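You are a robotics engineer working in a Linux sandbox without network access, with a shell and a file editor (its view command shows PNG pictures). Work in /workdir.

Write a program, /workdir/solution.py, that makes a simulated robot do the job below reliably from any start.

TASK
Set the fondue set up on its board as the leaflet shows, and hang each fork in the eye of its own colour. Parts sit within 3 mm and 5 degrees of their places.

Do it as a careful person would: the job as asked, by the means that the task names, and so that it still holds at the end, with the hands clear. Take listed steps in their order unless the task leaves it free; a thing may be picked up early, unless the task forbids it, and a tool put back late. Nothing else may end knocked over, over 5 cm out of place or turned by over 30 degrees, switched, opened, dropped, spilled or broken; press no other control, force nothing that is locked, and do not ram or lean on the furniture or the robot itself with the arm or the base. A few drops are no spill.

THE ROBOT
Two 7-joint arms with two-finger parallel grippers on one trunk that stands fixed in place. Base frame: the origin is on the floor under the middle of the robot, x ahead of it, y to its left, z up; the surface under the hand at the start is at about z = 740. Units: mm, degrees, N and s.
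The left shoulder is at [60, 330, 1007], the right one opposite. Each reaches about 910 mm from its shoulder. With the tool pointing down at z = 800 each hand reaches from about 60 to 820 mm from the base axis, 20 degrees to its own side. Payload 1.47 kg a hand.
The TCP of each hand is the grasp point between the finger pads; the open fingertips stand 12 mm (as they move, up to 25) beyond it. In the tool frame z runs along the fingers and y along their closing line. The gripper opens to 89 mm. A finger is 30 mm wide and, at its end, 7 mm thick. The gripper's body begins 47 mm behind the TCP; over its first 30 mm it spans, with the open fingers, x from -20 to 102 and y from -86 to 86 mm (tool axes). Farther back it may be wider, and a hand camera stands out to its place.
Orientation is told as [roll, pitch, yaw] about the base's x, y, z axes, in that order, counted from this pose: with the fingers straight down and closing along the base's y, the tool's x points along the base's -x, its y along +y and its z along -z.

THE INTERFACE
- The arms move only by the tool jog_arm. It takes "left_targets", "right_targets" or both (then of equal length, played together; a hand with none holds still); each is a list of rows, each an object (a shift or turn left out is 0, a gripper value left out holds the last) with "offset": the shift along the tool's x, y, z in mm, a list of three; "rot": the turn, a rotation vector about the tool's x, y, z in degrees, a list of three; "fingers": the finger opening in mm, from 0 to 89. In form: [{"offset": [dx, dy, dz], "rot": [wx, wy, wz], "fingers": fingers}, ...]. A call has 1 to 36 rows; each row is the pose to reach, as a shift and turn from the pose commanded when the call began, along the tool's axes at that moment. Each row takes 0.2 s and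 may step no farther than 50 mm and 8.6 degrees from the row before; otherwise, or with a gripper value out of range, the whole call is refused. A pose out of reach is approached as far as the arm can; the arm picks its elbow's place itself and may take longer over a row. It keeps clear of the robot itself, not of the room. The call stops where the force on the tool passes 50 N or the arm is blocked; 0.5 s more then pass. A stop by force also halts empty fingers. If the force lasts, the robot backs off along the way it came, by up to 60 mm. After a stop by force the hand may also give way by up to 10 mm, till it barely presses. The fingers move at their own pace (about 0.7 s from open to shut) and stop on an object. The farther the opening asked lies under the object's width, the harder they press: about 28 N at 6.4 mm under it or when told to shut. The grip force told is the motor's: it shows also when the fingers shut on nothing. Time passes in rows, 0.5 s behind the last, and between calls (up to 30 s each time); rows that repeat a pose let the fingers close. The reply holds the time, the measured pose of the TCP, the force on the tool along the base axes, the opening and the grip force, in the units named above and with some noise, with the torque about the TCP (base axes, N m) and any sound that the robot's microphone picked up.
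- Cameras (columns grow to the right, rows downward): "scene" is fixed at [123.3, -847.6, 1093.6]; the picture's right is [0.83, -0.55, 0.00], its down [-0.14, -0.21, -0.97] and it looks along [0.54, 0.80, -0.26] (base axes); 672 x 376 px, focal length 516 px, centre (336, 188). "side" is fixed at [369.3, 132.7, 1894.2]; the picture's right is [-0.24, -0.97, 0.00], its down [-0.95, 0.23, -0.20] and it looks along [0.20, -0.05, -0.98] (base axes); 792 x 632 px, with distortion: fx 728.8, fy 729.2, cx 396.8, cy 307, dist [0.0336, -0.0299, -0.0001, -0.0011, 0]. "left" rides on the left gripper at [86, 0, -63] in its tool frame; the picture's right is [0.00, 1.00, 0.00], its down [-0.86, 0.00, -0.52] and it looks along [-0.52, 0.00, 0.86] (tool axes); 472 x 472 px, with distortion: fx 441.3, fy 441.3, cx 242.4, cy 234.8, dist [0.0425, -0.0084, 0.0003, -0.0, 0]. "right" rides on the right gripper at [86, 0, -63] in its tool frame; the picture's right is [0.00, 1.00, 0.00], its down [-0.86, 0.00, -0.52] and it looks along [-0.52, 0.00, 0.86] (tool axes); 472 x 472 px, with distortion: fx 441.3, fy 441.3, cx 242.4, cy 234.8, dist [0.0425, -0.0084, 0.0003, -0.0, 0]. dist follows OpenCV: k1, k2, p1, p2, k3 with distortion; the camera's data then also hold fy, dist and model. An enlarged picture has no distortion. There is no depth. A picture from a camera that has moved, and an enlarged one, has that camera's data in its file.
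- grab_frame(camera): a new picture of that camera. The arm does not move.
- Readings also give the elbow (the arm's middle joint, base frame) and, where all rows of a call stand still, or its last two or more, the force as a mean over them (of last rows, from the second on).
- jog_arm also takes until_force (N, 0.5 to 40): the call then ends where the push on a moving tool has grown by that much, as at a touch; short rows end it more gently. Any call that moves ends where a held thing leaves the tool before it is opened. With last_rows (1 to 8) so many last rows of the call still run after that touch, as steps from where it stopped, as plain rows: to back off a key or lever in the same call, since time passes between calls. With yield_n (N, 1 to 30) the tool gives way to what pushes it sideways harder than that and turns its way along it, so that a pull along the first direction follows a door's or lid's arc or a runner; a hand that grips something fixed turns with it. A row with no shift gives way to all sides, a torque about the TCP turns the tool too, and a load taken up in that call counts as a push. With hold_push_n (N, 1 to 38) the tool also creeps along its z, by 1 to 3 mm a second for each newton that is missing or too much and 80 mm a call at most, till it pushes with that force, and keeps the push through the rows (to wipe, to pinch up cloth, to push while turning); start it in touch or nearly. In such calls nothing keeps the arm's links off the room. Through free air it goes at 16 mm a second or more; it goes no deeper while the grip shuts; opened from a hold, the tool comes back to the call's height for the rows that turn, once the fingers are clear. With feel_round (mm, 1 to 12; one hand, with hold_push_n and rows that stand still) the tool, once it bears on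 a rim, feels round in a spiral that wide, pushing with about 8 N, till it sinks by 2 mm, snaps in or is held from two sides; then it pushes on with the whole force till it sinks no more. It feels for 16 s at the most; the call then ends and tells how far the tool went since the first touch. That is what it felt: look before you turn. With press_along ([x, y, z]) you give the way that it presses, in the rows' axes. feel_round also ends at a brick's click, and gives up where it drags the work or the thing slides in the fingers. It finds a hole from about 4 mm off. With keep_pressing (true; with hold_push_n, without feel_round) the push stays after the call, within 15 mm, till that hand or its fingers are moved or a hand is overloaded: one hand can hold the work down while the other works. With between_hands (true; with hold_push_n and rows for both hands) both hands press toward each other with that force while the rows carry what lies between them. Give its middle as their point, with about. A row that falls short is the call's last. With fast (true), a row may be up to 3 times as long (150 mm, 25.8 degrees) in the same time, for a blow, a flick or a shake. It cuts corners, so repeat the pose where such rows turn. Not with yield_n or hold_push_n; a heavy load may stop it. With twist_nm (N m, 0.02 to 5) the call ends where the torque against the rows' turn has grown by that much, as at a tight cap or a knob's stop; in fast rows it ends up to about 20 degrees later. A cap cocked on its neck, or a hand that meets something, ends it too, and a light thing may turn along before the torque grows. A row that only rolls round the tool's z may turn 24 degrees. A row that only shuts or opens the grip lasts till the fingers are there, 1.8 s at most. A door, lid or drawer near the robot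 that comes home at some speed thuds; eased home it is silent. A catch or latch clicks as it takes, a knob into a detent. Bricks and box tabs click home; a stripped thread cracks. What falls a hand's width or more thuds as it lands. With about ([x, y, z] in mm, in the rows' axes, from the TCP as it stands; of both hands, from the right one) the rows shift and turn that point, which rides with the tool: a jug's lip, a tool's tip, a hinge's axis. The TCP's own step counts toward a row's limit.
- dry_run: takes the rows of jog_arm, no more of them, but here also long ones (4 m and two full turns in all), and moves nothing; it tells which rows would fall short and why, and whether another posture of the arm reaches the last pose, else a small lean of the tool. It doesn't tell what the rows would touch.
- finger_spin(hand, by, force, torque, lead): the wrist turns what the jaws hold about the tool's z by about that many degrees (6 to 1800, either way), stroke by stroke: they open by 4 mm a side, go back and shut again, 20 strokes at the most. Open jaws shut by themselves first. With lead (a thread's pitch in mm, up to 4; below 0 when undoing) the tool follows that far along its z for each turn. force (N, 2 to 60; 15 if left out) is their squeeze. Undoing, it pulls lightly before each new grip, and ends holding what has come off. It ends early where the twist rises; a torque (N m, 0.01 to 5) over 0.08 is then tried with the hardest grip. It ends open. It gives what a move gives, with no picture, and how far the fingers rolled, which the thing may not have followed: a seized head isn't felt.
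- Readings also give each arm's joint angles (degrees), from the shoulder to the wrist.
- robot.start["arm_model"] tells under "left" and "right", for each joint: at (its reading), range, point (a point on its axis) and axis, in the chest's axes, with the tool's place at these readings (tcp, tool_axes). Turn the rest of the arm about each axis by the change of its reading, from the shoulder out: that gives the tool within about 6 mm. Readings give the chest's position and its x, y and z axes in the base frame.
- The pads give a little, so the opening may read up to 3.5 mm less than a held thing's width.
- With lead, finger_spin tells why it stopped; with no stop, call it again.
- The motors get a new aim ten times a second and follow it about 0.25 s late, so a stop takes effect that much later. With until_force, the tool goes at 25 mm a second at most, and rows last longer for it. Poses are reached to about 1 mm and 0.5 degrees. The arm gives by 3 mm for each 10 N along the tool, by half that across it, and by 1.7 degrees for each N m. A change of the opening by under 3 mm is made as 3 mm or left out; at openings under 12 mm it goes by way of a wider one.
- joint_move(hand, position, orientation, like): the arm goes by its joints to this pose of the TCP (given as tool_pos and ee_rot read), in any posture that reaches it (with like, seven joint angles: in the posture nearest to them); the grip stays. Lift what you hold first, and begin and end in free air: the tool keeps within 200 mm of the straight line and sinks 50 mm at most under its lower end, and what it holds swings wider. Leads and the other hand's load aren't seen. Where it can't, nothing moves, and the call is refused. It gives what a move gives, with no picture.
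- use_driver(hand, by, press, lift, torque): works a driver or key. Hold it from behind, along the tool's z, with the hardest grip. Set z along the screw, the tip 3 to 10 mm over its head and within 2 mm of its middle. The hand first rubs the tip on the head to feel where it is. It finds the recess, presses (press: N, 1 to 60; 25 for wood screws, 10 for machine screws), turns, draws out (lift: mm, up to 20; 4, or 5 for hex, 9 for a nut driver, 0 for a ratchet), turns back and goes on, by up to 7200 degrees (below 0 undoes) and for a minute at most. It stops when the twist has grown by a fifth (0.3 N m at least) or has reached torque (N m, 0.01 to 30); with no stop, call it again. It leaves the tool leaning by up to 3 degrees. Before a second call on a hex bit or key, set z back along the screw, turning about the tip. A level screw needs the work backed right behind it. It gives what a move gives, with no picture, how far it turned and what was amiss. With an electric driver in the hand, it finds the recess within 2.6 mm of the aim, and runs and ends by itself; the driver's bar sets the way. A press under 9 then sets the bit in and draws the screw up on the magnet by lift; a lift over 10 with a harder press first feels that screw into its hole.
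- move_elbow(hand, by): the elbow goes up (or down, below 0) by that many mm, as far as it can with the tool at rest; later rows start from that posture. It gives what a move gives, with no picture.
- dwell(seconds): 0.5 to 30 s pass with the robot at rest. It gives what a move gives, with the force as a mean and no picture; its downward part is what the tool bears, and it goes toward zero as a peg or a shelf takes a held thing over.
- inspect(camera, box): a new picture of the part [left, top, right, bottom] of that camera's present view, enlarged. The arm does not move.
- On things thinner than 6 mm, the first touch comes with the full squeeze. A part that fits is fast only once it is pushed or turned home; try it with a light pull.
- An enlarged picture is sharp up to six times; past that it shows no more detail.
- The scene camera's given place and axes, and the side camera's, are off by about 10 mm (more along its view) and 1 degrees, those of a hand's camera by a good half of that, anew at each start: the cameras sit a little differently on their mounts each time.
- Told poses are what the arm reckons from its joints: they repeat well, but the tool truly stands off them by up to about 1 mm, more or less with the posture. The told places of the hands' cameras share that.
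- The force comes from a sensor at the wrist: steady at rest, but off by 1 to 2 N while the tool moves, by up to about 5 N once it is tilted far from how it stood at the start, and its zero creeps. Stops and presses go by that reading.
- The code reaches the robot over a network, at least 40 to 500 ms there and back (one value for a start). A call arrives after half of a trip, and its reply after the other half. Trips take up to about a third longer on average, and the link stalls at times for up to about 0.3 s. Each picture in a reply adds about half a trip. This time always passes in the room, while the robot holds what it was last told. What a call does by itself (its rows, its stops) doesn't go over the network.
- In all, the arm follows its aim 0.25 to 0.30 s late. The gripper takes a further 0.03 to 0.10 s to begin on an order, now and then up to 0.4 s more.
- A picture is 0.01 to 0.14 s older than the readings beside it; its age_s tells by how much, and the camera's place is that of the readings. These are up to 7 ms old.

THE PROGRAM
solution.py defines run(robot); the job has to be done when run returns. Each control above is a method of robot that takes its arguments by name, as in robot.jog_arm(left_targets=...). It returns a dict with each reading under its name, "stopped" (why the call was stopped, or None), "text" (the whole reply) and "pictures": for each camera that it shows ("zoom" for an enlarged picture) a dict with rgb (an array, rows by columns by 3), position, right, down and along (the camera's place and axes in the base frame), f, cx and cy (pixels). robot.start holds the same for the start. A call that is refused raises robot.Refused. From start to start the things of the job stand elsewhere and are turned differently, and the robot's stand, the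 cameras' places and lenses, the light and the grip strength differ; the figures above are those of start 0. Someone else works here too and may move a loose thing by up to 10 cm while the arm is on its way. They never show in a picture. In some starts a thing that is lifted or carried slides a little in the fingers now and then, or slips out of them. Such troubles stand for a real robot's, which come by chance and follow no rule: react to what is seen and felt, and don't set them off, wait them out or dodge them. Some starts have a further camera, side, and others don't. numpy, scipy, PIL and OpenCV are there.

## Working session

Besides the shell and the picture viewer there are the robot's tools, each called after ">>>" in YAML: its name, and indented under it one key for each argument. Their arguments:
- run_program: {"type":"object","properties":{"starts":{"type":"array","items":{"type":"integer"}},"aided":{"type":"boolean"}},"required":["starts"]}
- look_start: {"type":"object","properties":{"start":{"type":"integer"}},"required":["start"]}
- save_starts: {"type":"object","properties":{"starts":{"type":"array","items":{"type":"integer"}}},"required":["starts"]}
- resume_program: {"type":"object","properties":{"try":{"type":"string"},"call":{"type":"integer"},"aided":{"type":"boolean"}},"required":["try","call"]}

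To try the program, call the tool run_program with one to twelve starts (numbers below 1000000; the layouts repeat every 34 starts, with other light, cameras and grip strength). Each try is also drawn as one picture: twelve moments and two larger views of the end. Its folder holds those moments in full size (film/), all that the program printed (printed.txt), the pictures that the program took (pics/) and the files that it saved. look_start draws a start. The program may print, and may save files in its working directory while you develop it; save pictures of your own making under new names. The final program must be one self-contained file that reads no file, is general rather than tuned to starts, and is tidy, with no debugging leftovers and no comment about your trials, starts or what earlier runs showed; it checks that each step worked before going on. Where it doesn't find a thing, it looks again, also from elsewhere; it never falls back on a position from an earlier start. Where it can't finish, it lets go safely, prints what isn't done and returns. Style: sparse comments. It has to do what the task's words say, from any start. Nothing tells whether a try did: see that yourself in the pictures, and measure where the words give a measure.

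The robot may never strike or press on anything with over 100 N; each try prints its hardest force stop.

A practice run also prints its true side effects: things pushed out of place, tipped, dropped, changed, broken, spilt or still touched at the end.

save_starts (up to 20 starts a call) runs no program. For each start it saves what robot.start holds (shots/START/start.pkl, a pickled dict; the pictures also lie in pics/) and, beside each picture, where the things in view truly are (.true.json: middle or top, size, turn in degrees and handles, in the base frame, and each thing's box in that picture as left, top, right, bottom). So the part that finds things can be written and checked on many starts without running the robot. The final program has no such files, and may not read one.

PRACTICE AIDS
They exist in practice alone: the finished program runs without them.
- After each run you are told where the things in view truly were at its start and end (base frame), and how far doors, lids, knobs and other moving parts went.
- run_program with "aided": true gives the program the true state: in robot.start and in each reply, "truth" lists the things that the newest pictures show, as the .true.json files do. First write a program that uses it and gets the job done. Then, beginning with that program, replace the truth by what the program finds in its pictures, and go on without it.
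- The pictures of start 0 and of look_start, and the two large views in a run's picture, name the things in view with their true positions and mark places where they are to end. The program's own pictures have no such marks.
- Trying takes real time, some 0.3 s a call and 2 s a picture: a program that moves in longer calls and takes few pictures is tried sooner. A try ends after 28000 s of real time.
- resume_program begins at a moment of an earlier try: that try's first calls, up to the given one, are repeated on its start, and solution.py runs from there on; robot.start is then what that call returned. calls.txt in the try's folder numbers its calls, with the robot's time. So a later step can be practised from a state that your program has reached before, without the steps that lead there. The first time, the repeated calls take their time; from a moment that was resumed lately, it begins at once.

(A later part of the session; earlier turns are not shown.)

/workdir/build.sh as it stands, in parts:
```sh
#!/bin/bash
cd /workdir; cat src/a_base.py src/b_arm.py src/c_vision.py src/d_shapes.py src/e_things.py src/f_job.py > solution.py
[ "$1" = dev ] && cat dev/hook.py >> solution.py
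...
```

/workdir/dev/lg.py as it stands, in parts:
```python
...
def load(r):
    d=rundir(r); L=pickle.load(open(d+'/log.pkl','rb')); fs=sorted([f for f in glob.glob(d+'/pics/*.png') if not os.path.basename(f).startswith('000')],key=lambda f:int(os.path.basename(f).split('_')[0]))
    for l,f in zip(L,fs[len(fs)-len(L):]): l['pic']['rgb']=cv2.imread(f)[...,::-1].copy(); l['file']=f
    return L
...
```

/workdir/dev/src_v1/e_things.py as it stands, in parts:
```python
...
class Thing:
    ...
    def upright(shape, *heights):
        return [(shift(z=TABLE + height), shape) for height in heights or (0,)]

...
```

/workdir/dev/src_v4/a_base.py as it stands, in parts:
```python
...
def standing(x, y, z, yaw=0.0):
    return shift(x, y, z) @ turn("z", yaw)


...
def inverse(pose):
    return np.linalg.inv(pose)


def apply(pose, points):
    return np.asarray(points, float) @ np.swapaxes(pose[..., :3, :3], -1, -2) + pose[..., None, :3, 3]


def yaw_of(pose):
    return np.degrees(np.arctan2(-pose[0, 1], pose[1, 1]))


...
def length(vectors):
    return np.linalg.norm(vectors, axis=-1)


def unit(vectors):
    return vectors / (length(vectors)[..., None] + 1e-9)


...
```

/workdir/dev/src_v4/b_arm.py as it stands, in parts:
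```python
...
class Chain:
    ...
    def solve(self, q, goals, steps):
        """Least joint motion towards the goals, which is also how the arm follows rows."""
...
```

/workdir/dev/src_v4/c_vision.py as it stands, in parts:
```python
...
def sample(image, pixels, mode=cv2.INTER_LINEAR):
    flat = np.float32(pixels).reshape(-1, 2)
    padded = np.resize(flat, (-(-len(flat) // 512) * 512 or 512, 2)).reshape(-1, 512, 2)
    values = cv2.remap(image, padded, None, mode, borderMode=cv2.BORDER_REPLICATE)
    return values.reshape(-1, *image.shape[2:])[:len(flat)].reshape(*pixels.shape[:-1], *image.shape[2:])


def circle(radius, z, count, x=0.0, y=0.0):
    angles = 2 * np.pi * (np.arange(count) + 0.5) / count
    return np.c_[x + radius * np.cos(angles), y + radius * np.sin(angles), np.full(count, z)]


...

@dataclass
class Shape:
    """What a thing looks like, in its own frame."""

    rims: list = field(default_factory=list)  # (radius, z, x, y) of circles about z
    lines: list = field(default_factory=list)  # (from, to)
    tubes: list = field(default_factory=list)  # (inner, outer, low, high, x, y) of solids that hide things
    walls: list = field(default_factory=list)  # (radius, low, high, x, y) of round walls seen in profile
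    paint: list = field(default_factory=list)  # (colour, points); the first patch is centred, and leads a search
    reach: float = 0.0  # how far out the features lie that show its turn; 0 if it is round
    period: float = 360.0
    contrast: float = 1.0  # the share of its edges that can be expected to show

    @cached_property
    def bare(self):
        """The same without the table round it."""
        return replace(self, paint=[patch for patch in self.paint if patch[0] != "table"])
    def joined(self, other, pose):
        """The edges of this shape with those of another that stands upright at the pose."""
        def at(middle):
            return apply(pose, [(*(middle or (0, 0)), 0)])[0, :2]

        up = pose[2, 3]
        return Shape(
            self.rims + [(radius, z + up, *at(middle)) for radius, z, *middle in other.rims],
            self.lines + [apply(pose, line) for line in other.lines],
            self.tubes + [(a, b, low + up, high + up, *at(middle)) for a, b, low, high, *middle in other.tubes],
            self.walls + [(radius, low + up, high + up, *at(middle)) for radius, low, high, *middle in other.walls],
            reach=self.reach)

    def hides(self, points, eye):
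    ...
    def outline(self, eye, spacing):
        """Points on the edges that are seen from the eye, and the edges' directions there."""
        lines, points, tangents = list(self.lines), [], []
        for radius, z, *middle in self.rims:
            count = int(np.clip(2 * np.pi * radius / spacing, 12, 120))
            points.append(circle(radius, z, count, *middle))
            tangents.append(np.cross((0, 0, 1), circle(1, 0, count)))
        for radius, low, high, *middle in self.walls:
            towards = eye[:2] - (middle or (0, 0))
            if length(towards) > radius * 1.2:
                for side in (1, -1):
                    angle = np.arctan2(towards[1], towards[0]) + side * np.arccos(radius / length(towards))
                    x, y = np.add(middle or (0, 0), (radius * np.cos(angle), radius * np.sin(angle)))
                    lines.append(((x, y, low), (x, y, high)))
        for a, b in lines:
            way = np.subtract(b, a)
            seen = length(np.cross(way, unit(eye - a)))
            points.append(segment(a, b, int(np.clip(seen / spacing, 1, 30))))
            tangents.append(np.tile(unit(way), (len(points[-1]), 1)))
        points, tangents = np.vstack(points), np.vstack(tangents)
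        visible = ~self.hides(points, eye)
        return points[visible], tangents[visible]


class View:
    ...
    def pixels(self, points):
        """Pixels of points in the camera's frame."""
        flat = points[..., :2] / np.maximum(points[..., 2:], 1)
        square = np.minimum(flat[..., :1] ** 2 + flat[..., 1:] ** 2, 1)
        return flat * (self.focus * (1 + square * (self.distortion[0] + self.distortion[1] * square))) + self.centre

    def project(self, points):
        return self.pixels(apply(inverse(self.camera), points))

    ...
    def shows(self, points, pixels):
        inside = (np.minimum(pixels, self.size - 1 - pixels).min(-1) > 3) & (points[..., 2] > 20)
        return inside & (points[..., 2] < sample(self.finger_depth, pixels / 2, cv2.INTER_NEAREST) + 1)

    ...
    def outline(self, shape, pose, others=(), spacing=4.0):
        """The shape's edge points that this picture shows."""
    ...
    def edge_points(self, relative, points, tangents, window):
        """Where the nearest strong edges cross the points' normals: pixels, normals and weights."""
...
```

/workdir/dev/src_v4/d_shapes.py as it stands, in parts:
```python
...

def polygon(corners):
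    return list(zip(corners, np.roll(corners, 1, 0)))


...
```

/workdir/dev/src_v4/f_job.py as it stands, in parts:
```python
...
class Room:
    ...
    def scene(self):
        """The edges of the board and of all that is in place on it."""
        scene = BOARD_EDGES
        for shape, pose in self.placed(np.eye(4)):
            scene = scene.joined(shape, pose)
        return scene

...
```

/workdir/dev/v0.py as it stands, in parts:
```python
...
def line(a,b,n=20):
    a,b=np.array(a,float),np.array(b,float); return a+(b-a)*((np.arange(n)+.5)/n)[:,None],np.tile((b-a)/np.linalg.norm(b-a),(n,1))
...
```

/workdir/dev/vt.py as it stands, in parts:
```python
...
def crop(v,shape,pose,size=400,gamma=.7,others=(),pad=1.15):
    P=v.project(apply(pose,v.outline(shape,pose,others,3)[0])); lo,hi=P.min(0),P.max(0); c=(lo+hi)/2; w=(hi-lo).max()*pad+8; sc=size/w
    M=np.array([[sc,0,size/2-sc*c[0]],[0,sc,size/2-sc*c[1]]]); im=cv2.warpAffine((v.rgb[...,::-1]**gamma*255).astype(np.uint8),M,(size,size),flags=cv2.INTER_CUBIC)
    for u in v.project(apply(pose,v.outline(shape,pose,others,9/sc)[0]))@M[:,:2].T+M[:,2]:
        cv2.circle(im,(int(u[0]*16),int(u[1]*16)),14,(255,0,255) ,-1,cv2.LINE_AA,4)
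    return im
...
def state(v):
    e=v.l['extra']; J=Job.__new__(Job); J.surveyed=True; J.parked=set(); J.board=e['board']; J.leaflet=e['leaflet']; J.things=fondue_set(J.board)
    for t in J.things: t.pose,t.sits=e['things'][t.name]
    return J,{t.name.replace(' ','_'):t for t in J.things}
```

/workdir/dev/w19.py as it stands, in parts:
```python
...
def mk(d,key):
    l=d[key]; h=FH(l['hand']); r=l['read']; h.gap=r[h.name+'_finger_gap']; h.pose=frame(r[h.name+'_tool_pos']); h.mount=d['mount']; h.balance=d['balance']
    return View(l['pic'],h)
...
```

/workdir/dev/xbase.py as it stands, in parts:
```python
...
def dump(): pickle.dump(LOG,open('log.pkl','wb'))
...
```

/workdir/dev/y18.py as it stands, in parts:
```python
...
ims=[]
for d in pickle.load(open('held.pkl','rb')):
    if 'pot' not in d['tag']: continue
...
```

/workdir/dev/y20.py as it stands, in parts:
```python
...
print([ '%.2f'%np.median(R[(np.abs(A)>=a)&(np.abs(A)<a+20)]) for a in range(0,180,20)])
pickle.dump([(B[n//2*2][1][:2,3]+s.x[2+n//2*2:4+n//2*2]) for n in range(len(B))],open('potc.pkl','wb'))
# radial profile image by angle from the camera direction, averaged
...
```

View /workdir/dev/m.png

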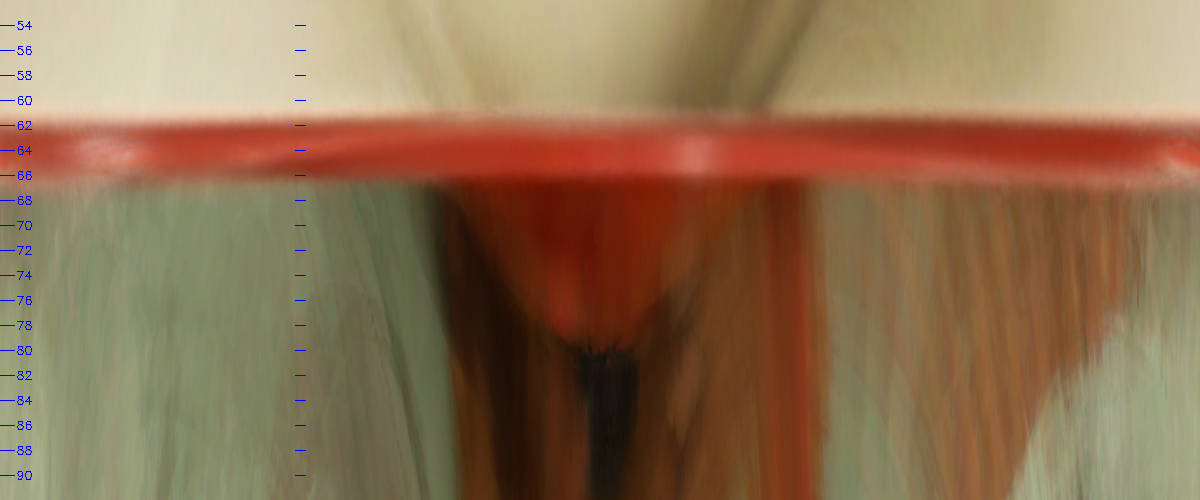

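```bash
cd /workdir && python - <<'E'
p='src/c_vision.py'; s=open(p).read()
s=s.replace('''    walls: list = field(default_factory=list)  # (radius, low, high, x, y) of round walls seen in profile
''','''    walls: list = field(default_factory=list)  # (radius, from, to) of cylinders, which are seen in profile
    beads: list = field(default_factory=list)  # (radius, thickness, z, x, y) of round rims, likewise
''')
s=s.replace('''            self.walls + [(radius, low + up, high + up, *at(middle)) for radius, low, high, *middle in other.walls],
''','''            self.walls + [(radius, *apply(pose, ends)) for radius, *ends in other.walls],
            self.beads + [(radius, girth, z + up, *at(middle)) for radius, girth, z, *middle in other.beads],
''')
a=s.index("        lines, points, tangents = list(self.lines), [], []"); b=s.index("        for a, b in lines:")
s=s[:a]+'''        lines, points, tangents = list(self.lines), [], []
        for radius, girth, z, *middle in [(radius, 0, *rest) for radius, *rest in self.rims] + self.beads:
            count = int(np.clip(2 * np.pi * radius / spacing, 12, 120))
            core, along = circle(radius, z, count, *middle), np.cross((0, 0, 1), circle(1, 0, count))
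            for edge in flanks(core, along, girth / 2, eye) if girth else [core]:
                points.append(edge)
                tangents.append(along)
        for radius, *ends in self.walls:
            lines += flanks(np.array(ends), unit(np.subtract(*ends)), radius, eye)
'''+s[b:]
s=s.replace('''@dataclass
class Shape:''','''def flanks(core, along, radius, eye):
    """The two outlines of a round rod with these points and directions of its core."""
    across = np.cross(along, eye - core)
    share = np.minimum(radius / length(across), 1)[:, None]
    front = core + radius * share * np.cross(unit(across), along)
    return [front + side * radius * np.sqrt(1 - share ** 2) * unit(across) for side in (1, -1)]


@dataclass
class Shape:''')
open(p,'w').write(s)
p='src/d_shapes.py'; s=open(p).read()
import re
def conv(m):
    inner=m.group(1)
    return 'walls=['+re.sub(r'\(([-\d.]+), ([-\d.]+), ([-\d.]+)\)',r'upright(\1, \2, \3)',inner)+']'
s=re.sub(r'walls=\[([^\]]*)\]',conv,s)
s=s.replace('''def polygon(corners):''','''def upright(radius, low, high):
    return radius, (0, 0, low), (0, 0, high)


def polygon(corners):''')
open(p,'w').write(s)
E
grep -n "walls" src/*.py; cd dev; cat > y21.py <<'E'
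from y19 import *
D=pickle.load(open(f,'rb')); C=pickle.load(open('potc.pkl','rb')); V=[]
for d,c in zip(D,C):
    v=mk(d,'v'); v.l=d['v']; J,T=state(v); b=J.board; V.append(v); v.o=[(J.scene(),b)]; v.pose=standing(*c,830,yaw_of(b@T['pot'].place))
def model(x):
    R,g,z,r1,z1,r2,z2,rb,zb,xe=x
    xs=np.array([70,88,106,123]); t=(xs-70)/54
    core=[(a,0,z1+(z2-z1)*u) for a,u in zip(xs,t)]; rs=r1+(r2-r1)*(t[1:]+t[:-1])/2
    return dict(bead=Shape(beads=[(R,g,z)]),handle=Shape(walls=[(r,a,b) for r,a,b in zip(rs,core,core[1:])],tubes=[(0,65,60,68)]),
       belly=Shape(rims=[(rb,zb)],tubes=[(0,59.3,21,66),(0,65,62,66)]))
x=np.array([63.9,4.6,66,9.5,58,11.5,58,60,19,124.]); n=len(x); N=len(V)//2; y=np.zeros((N,3))
def pose(i,y): return V[i//2*2].pose@standing(y[i//2,0],y[i//2,1],0,y[i//2,2])
for window in (5,4,3,2,2):
    M=[]
    for i,v in enumerate(V):
        for name,S in model(x).items():
            P=pose(i,y); eye=(inverse(P)@v.camera)[:3,3]; full=replace(S,tubes=[]); pts,tan=full.outline(eye,3)
            rel=inverse(v.camera)@P; seen=apply(rel,pts); keep=~S.hides(pts,eye)&v.shows(seen,v.pixels(seen))
            if name!='handle': keep&=~((pts[:,0]>0)&(np.abs(pts[:,1])<20))
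            M.append((i,name,eye,keep,len(pts),*v.edge_points(rel,pts,tan,window)))
    def res(p,one=None):
        S=model(p[:n]); y=p[n:].reshape(N,3); out=[]
        for i,name,eye,keep,cnt,goal,normal,w in M:
            v=V[i]; pts=replace(S[name],tubes=[]).outline(eye,3)[0]
            if len(pts)!=cnt: pts=np.resize(pts,(cnt,3)); w=w*0
            out.append((((v.project(apply(pose(i,y),pts))-goal)*normal).sum(1)*w)[keep])
        return out
    p=np.r_[x,y.ravel()]
    for it in range(3):
        r=res(p); own=np.concatenate([np.full(len(a),m[0]//2) for a,m in zip(r,M)]); r=np.concatenate(r); Jm=np.zeros((len(r),len(p)))
        for k in range(n): q=p.copy(); q[k]+=.002; Jm[:,k]=(np.concatenate(res(q))-r)/.002
        for k in range(3): q=p.copy(); q[n+k::3]+=.002; Jm[np.arange(len(r)),n+k+3*own]=(np.concatenate(res(q))-r)/.002
        Jm[np.abs(Jm)>50]=0; w=1/(1+(r/(.25*window))**2); p=p-np.linalg.solve(Jm.T@(Jm*w[:,None])+.3*np.eye(len(p)),Jm.T@(w*r))
    x,y=p[:n],p[n:].reshape(N,3); r=res(p)
    print(x,{k:'%.2f'%np.median(np.abs(np.concatenate([a for a,m in zip(r,M) if m[1]==k]))) for k in('bead','handle','belly')},y.mean(0),y.std(0),flush=True)
pickle.dump([pose(i,y) for i in range(len(V))],open('potp.pkl','wb'))
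ims=[]
for i in (0,1,10,11,44,45):
    S=model(x); v=V[i]; P=pose(i,y); S=Shape(beads=S['bead'].beads,walls=S['handle'].walls,rims=S['belly'].rims,tubes=[(0,59.3,21,62)]); ims.append(crop(v,S,P,520))
cv2.imwrite('m.png',np.vstack([np.hstack(ims[:3]),np.hstack(ims[3:])]))
E
OMP_NUM_THREADS=1 python y21.py
```

```text
src/c_vision.py:43:    walls: list = field(default_factory=list)  # (radius, from, to) of cylinders, which are seen in profile
src/c_vision.py:65:            self.walls + [(radius, *apply(pose, ends)) for radius, *ends in other.walls],
src/c_vision.py:91:        for radius, *ends in self.walls:
src/d_shapes.py:45:    rims=[(29, 26), (26, 26), (29, 1)], tubes=[(25, 29, 0, 26), (0, 29, 0, 3)], walls=[upright(29, 1, 25)],
src/d_shapes.py:48:    rims=[(23.5, 32), (20.4, 32), (23.5, 1)], tubes=[(0, 23.5, 0, 32)], walls=[upright(23.5, 1, 31)],
src/d_shapes.py:51:    rims=[(28, 14), (13.7, 14), (29, 0.2)], tubes=[(13, 28.6, 0, 14)], walls=[upright(29, 1, 13)],
src/d_shapes.py:55:    rims=[(18.2, 9), (18.9, 6), (6.1, 24), (7.9, 22), (12, 1.4)], walls=[upright(7.9, 10, 22), upright(12, 1.5, 5.5)],
src/d_shapes.py:60:    walls=[upright(5.9, 3, 69), upright(4, 71, 78)], paint=[("dark", np.vstack([discs(z, 4.7) for z in (15, 40, 66)]))])
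src/d_shapes.py:64:PIN = Shape(rims=[(2.5, 80)], walls=[upright(4, 71, 78)])
src/d_shapes.py:66:    rims=[(4, 78.3), (5.8, 70), (6.1, 20)], tubes=LEG.tubes, walls=[upright(5.9, 22, 69)],
src/d_shapes.py:99:    tubes=[(0, 6.6, -34, 34.3), (0, 7.4, 33.4, 35)], walls=[upright(1.8, -124, -35)])
src/d_shapes.py:104:        lines=FORK_END.lines + FORK_BODY.lines, tubes=FORK_BODY.tubes[:1], walls=FORK_BODY.walls,
src/d_shapes.py:112:SHAFT = Shape(walls=[upright(1.8, -110, -37)])
[ 63.95   4.11  65.59  10.37  52.41  11.56  58.03  60.    19.25 124.  ] {'bead': '0.50', 'handle': '0.01', 'belly': '0.27'} [-0.01 -0.02  0.32] [0.08 0.06 0.75]
[ 63.96   4.06  65.53  10.45  50.81  11.61  57.19  60.04  19.38 124.  ] {'bead': '0.49', 'handle': '0.50', 'belly': '0.26'} [-0.01 -0.02  0.49] [0.09 0.07 1.03]
[ 63.96   4.06  65.52  10.37  50.51  11.57  56.99  60.06  19.46 124.  ] {'bead': '0.49', 'handle': '0.43', 'belly': '0.25'} [-0.01 -0.03  0.56] [0.1  0.09 1.1 ]
[ 63.96   4.07  65.54  10.29  50.32  11.55  56.85  60.07  19.49 124.  ] {'bead': '0.47', 'handle': '0.36', 'belly': '0.24'} [-0.01 -0.04  0.61] [0.13 0.12 1.12]
[ 63.96   4.07  65.54  10.24  50.15  11.55  56.77  60.07  19.51 124.  ] {'bead': '0.47', 'handle': '0.34', 'belly': '0.24'} [-0.   -0.04  0.64] [0.13 0.13 1.13]
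```

View /workdir/dev/m.png

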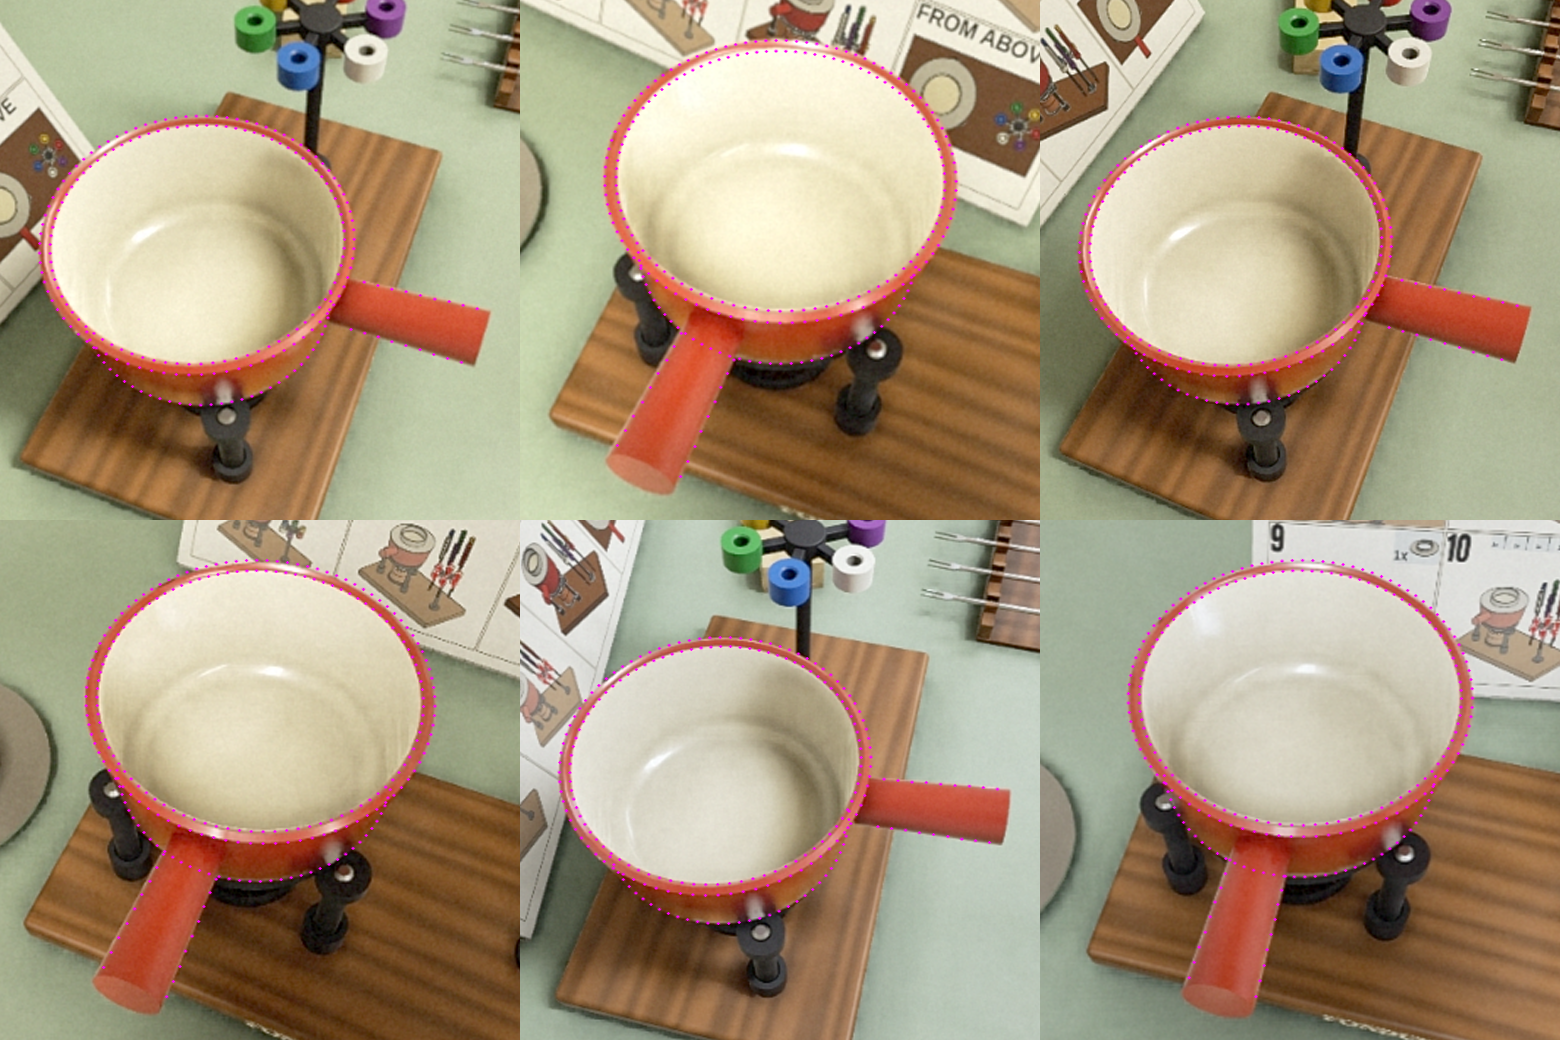

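```bash
cd /workdir/dev; cat > y22.py <<'E'
from y19 import *
D=pickle.load(open(f,'rb')); PP=pickle.load(open('potp.pkl','rb')); acc=[]; el=[]
for d,P in zip(D,PP):
    v=mk(d,'v'); eye=(inverse(P)@v.camera)[:3,3]; a0=np.arctan2(eye[1],eye[0]); ang=a0+np.radians(np.arange(-180,180,.3)); rs=np.arange(58,70,.025)
    pts=np.stack([np.outer(rs,np.cos(ang)),np.outer(rs,np.sin(ang)),np.full((len(rs),len(ang)),66.)],-1); el.append((length(eye[:2]),eye[2]-66))
    acc.append(sample(v.rgb,v.project(apply(P,pts.reshape(-1,3))).reshape(*pts.shape[:2],2),cv2.INTER_CUBIC))
print(np.mean(el,0),np.std(el,0))
im=(np.clip(np.median(acc,0),0,1)[...,::-1]*255).astype(np.uint8).copy()
for r in range(59,70): y=int((r-58)/.025); cv2.line(im,(0,y),(1200,y),(255,120,0)); cv2.putText(im,str(r),(16,y-2),0,.4,(255,0,0))
H=[d for d in pickle.load(open('held.pkl','rb')) if 'pot' in d['tag']]
row=np.hstack([cv2.resize((mk(H[i],'v').rgb[150:350,150:350,::-1]**.7*255).astype(np.uint8),(400,400),interpolation=cv2.INTER_CUBIC) for i in (0,20,60)])
cv2.imwrite('m.png',np.vstack([im,row]))
E
OMP_NUM_THREADS=1 python y22.py
```

```text
[177.89 230.44] [12.75  4.96]
```

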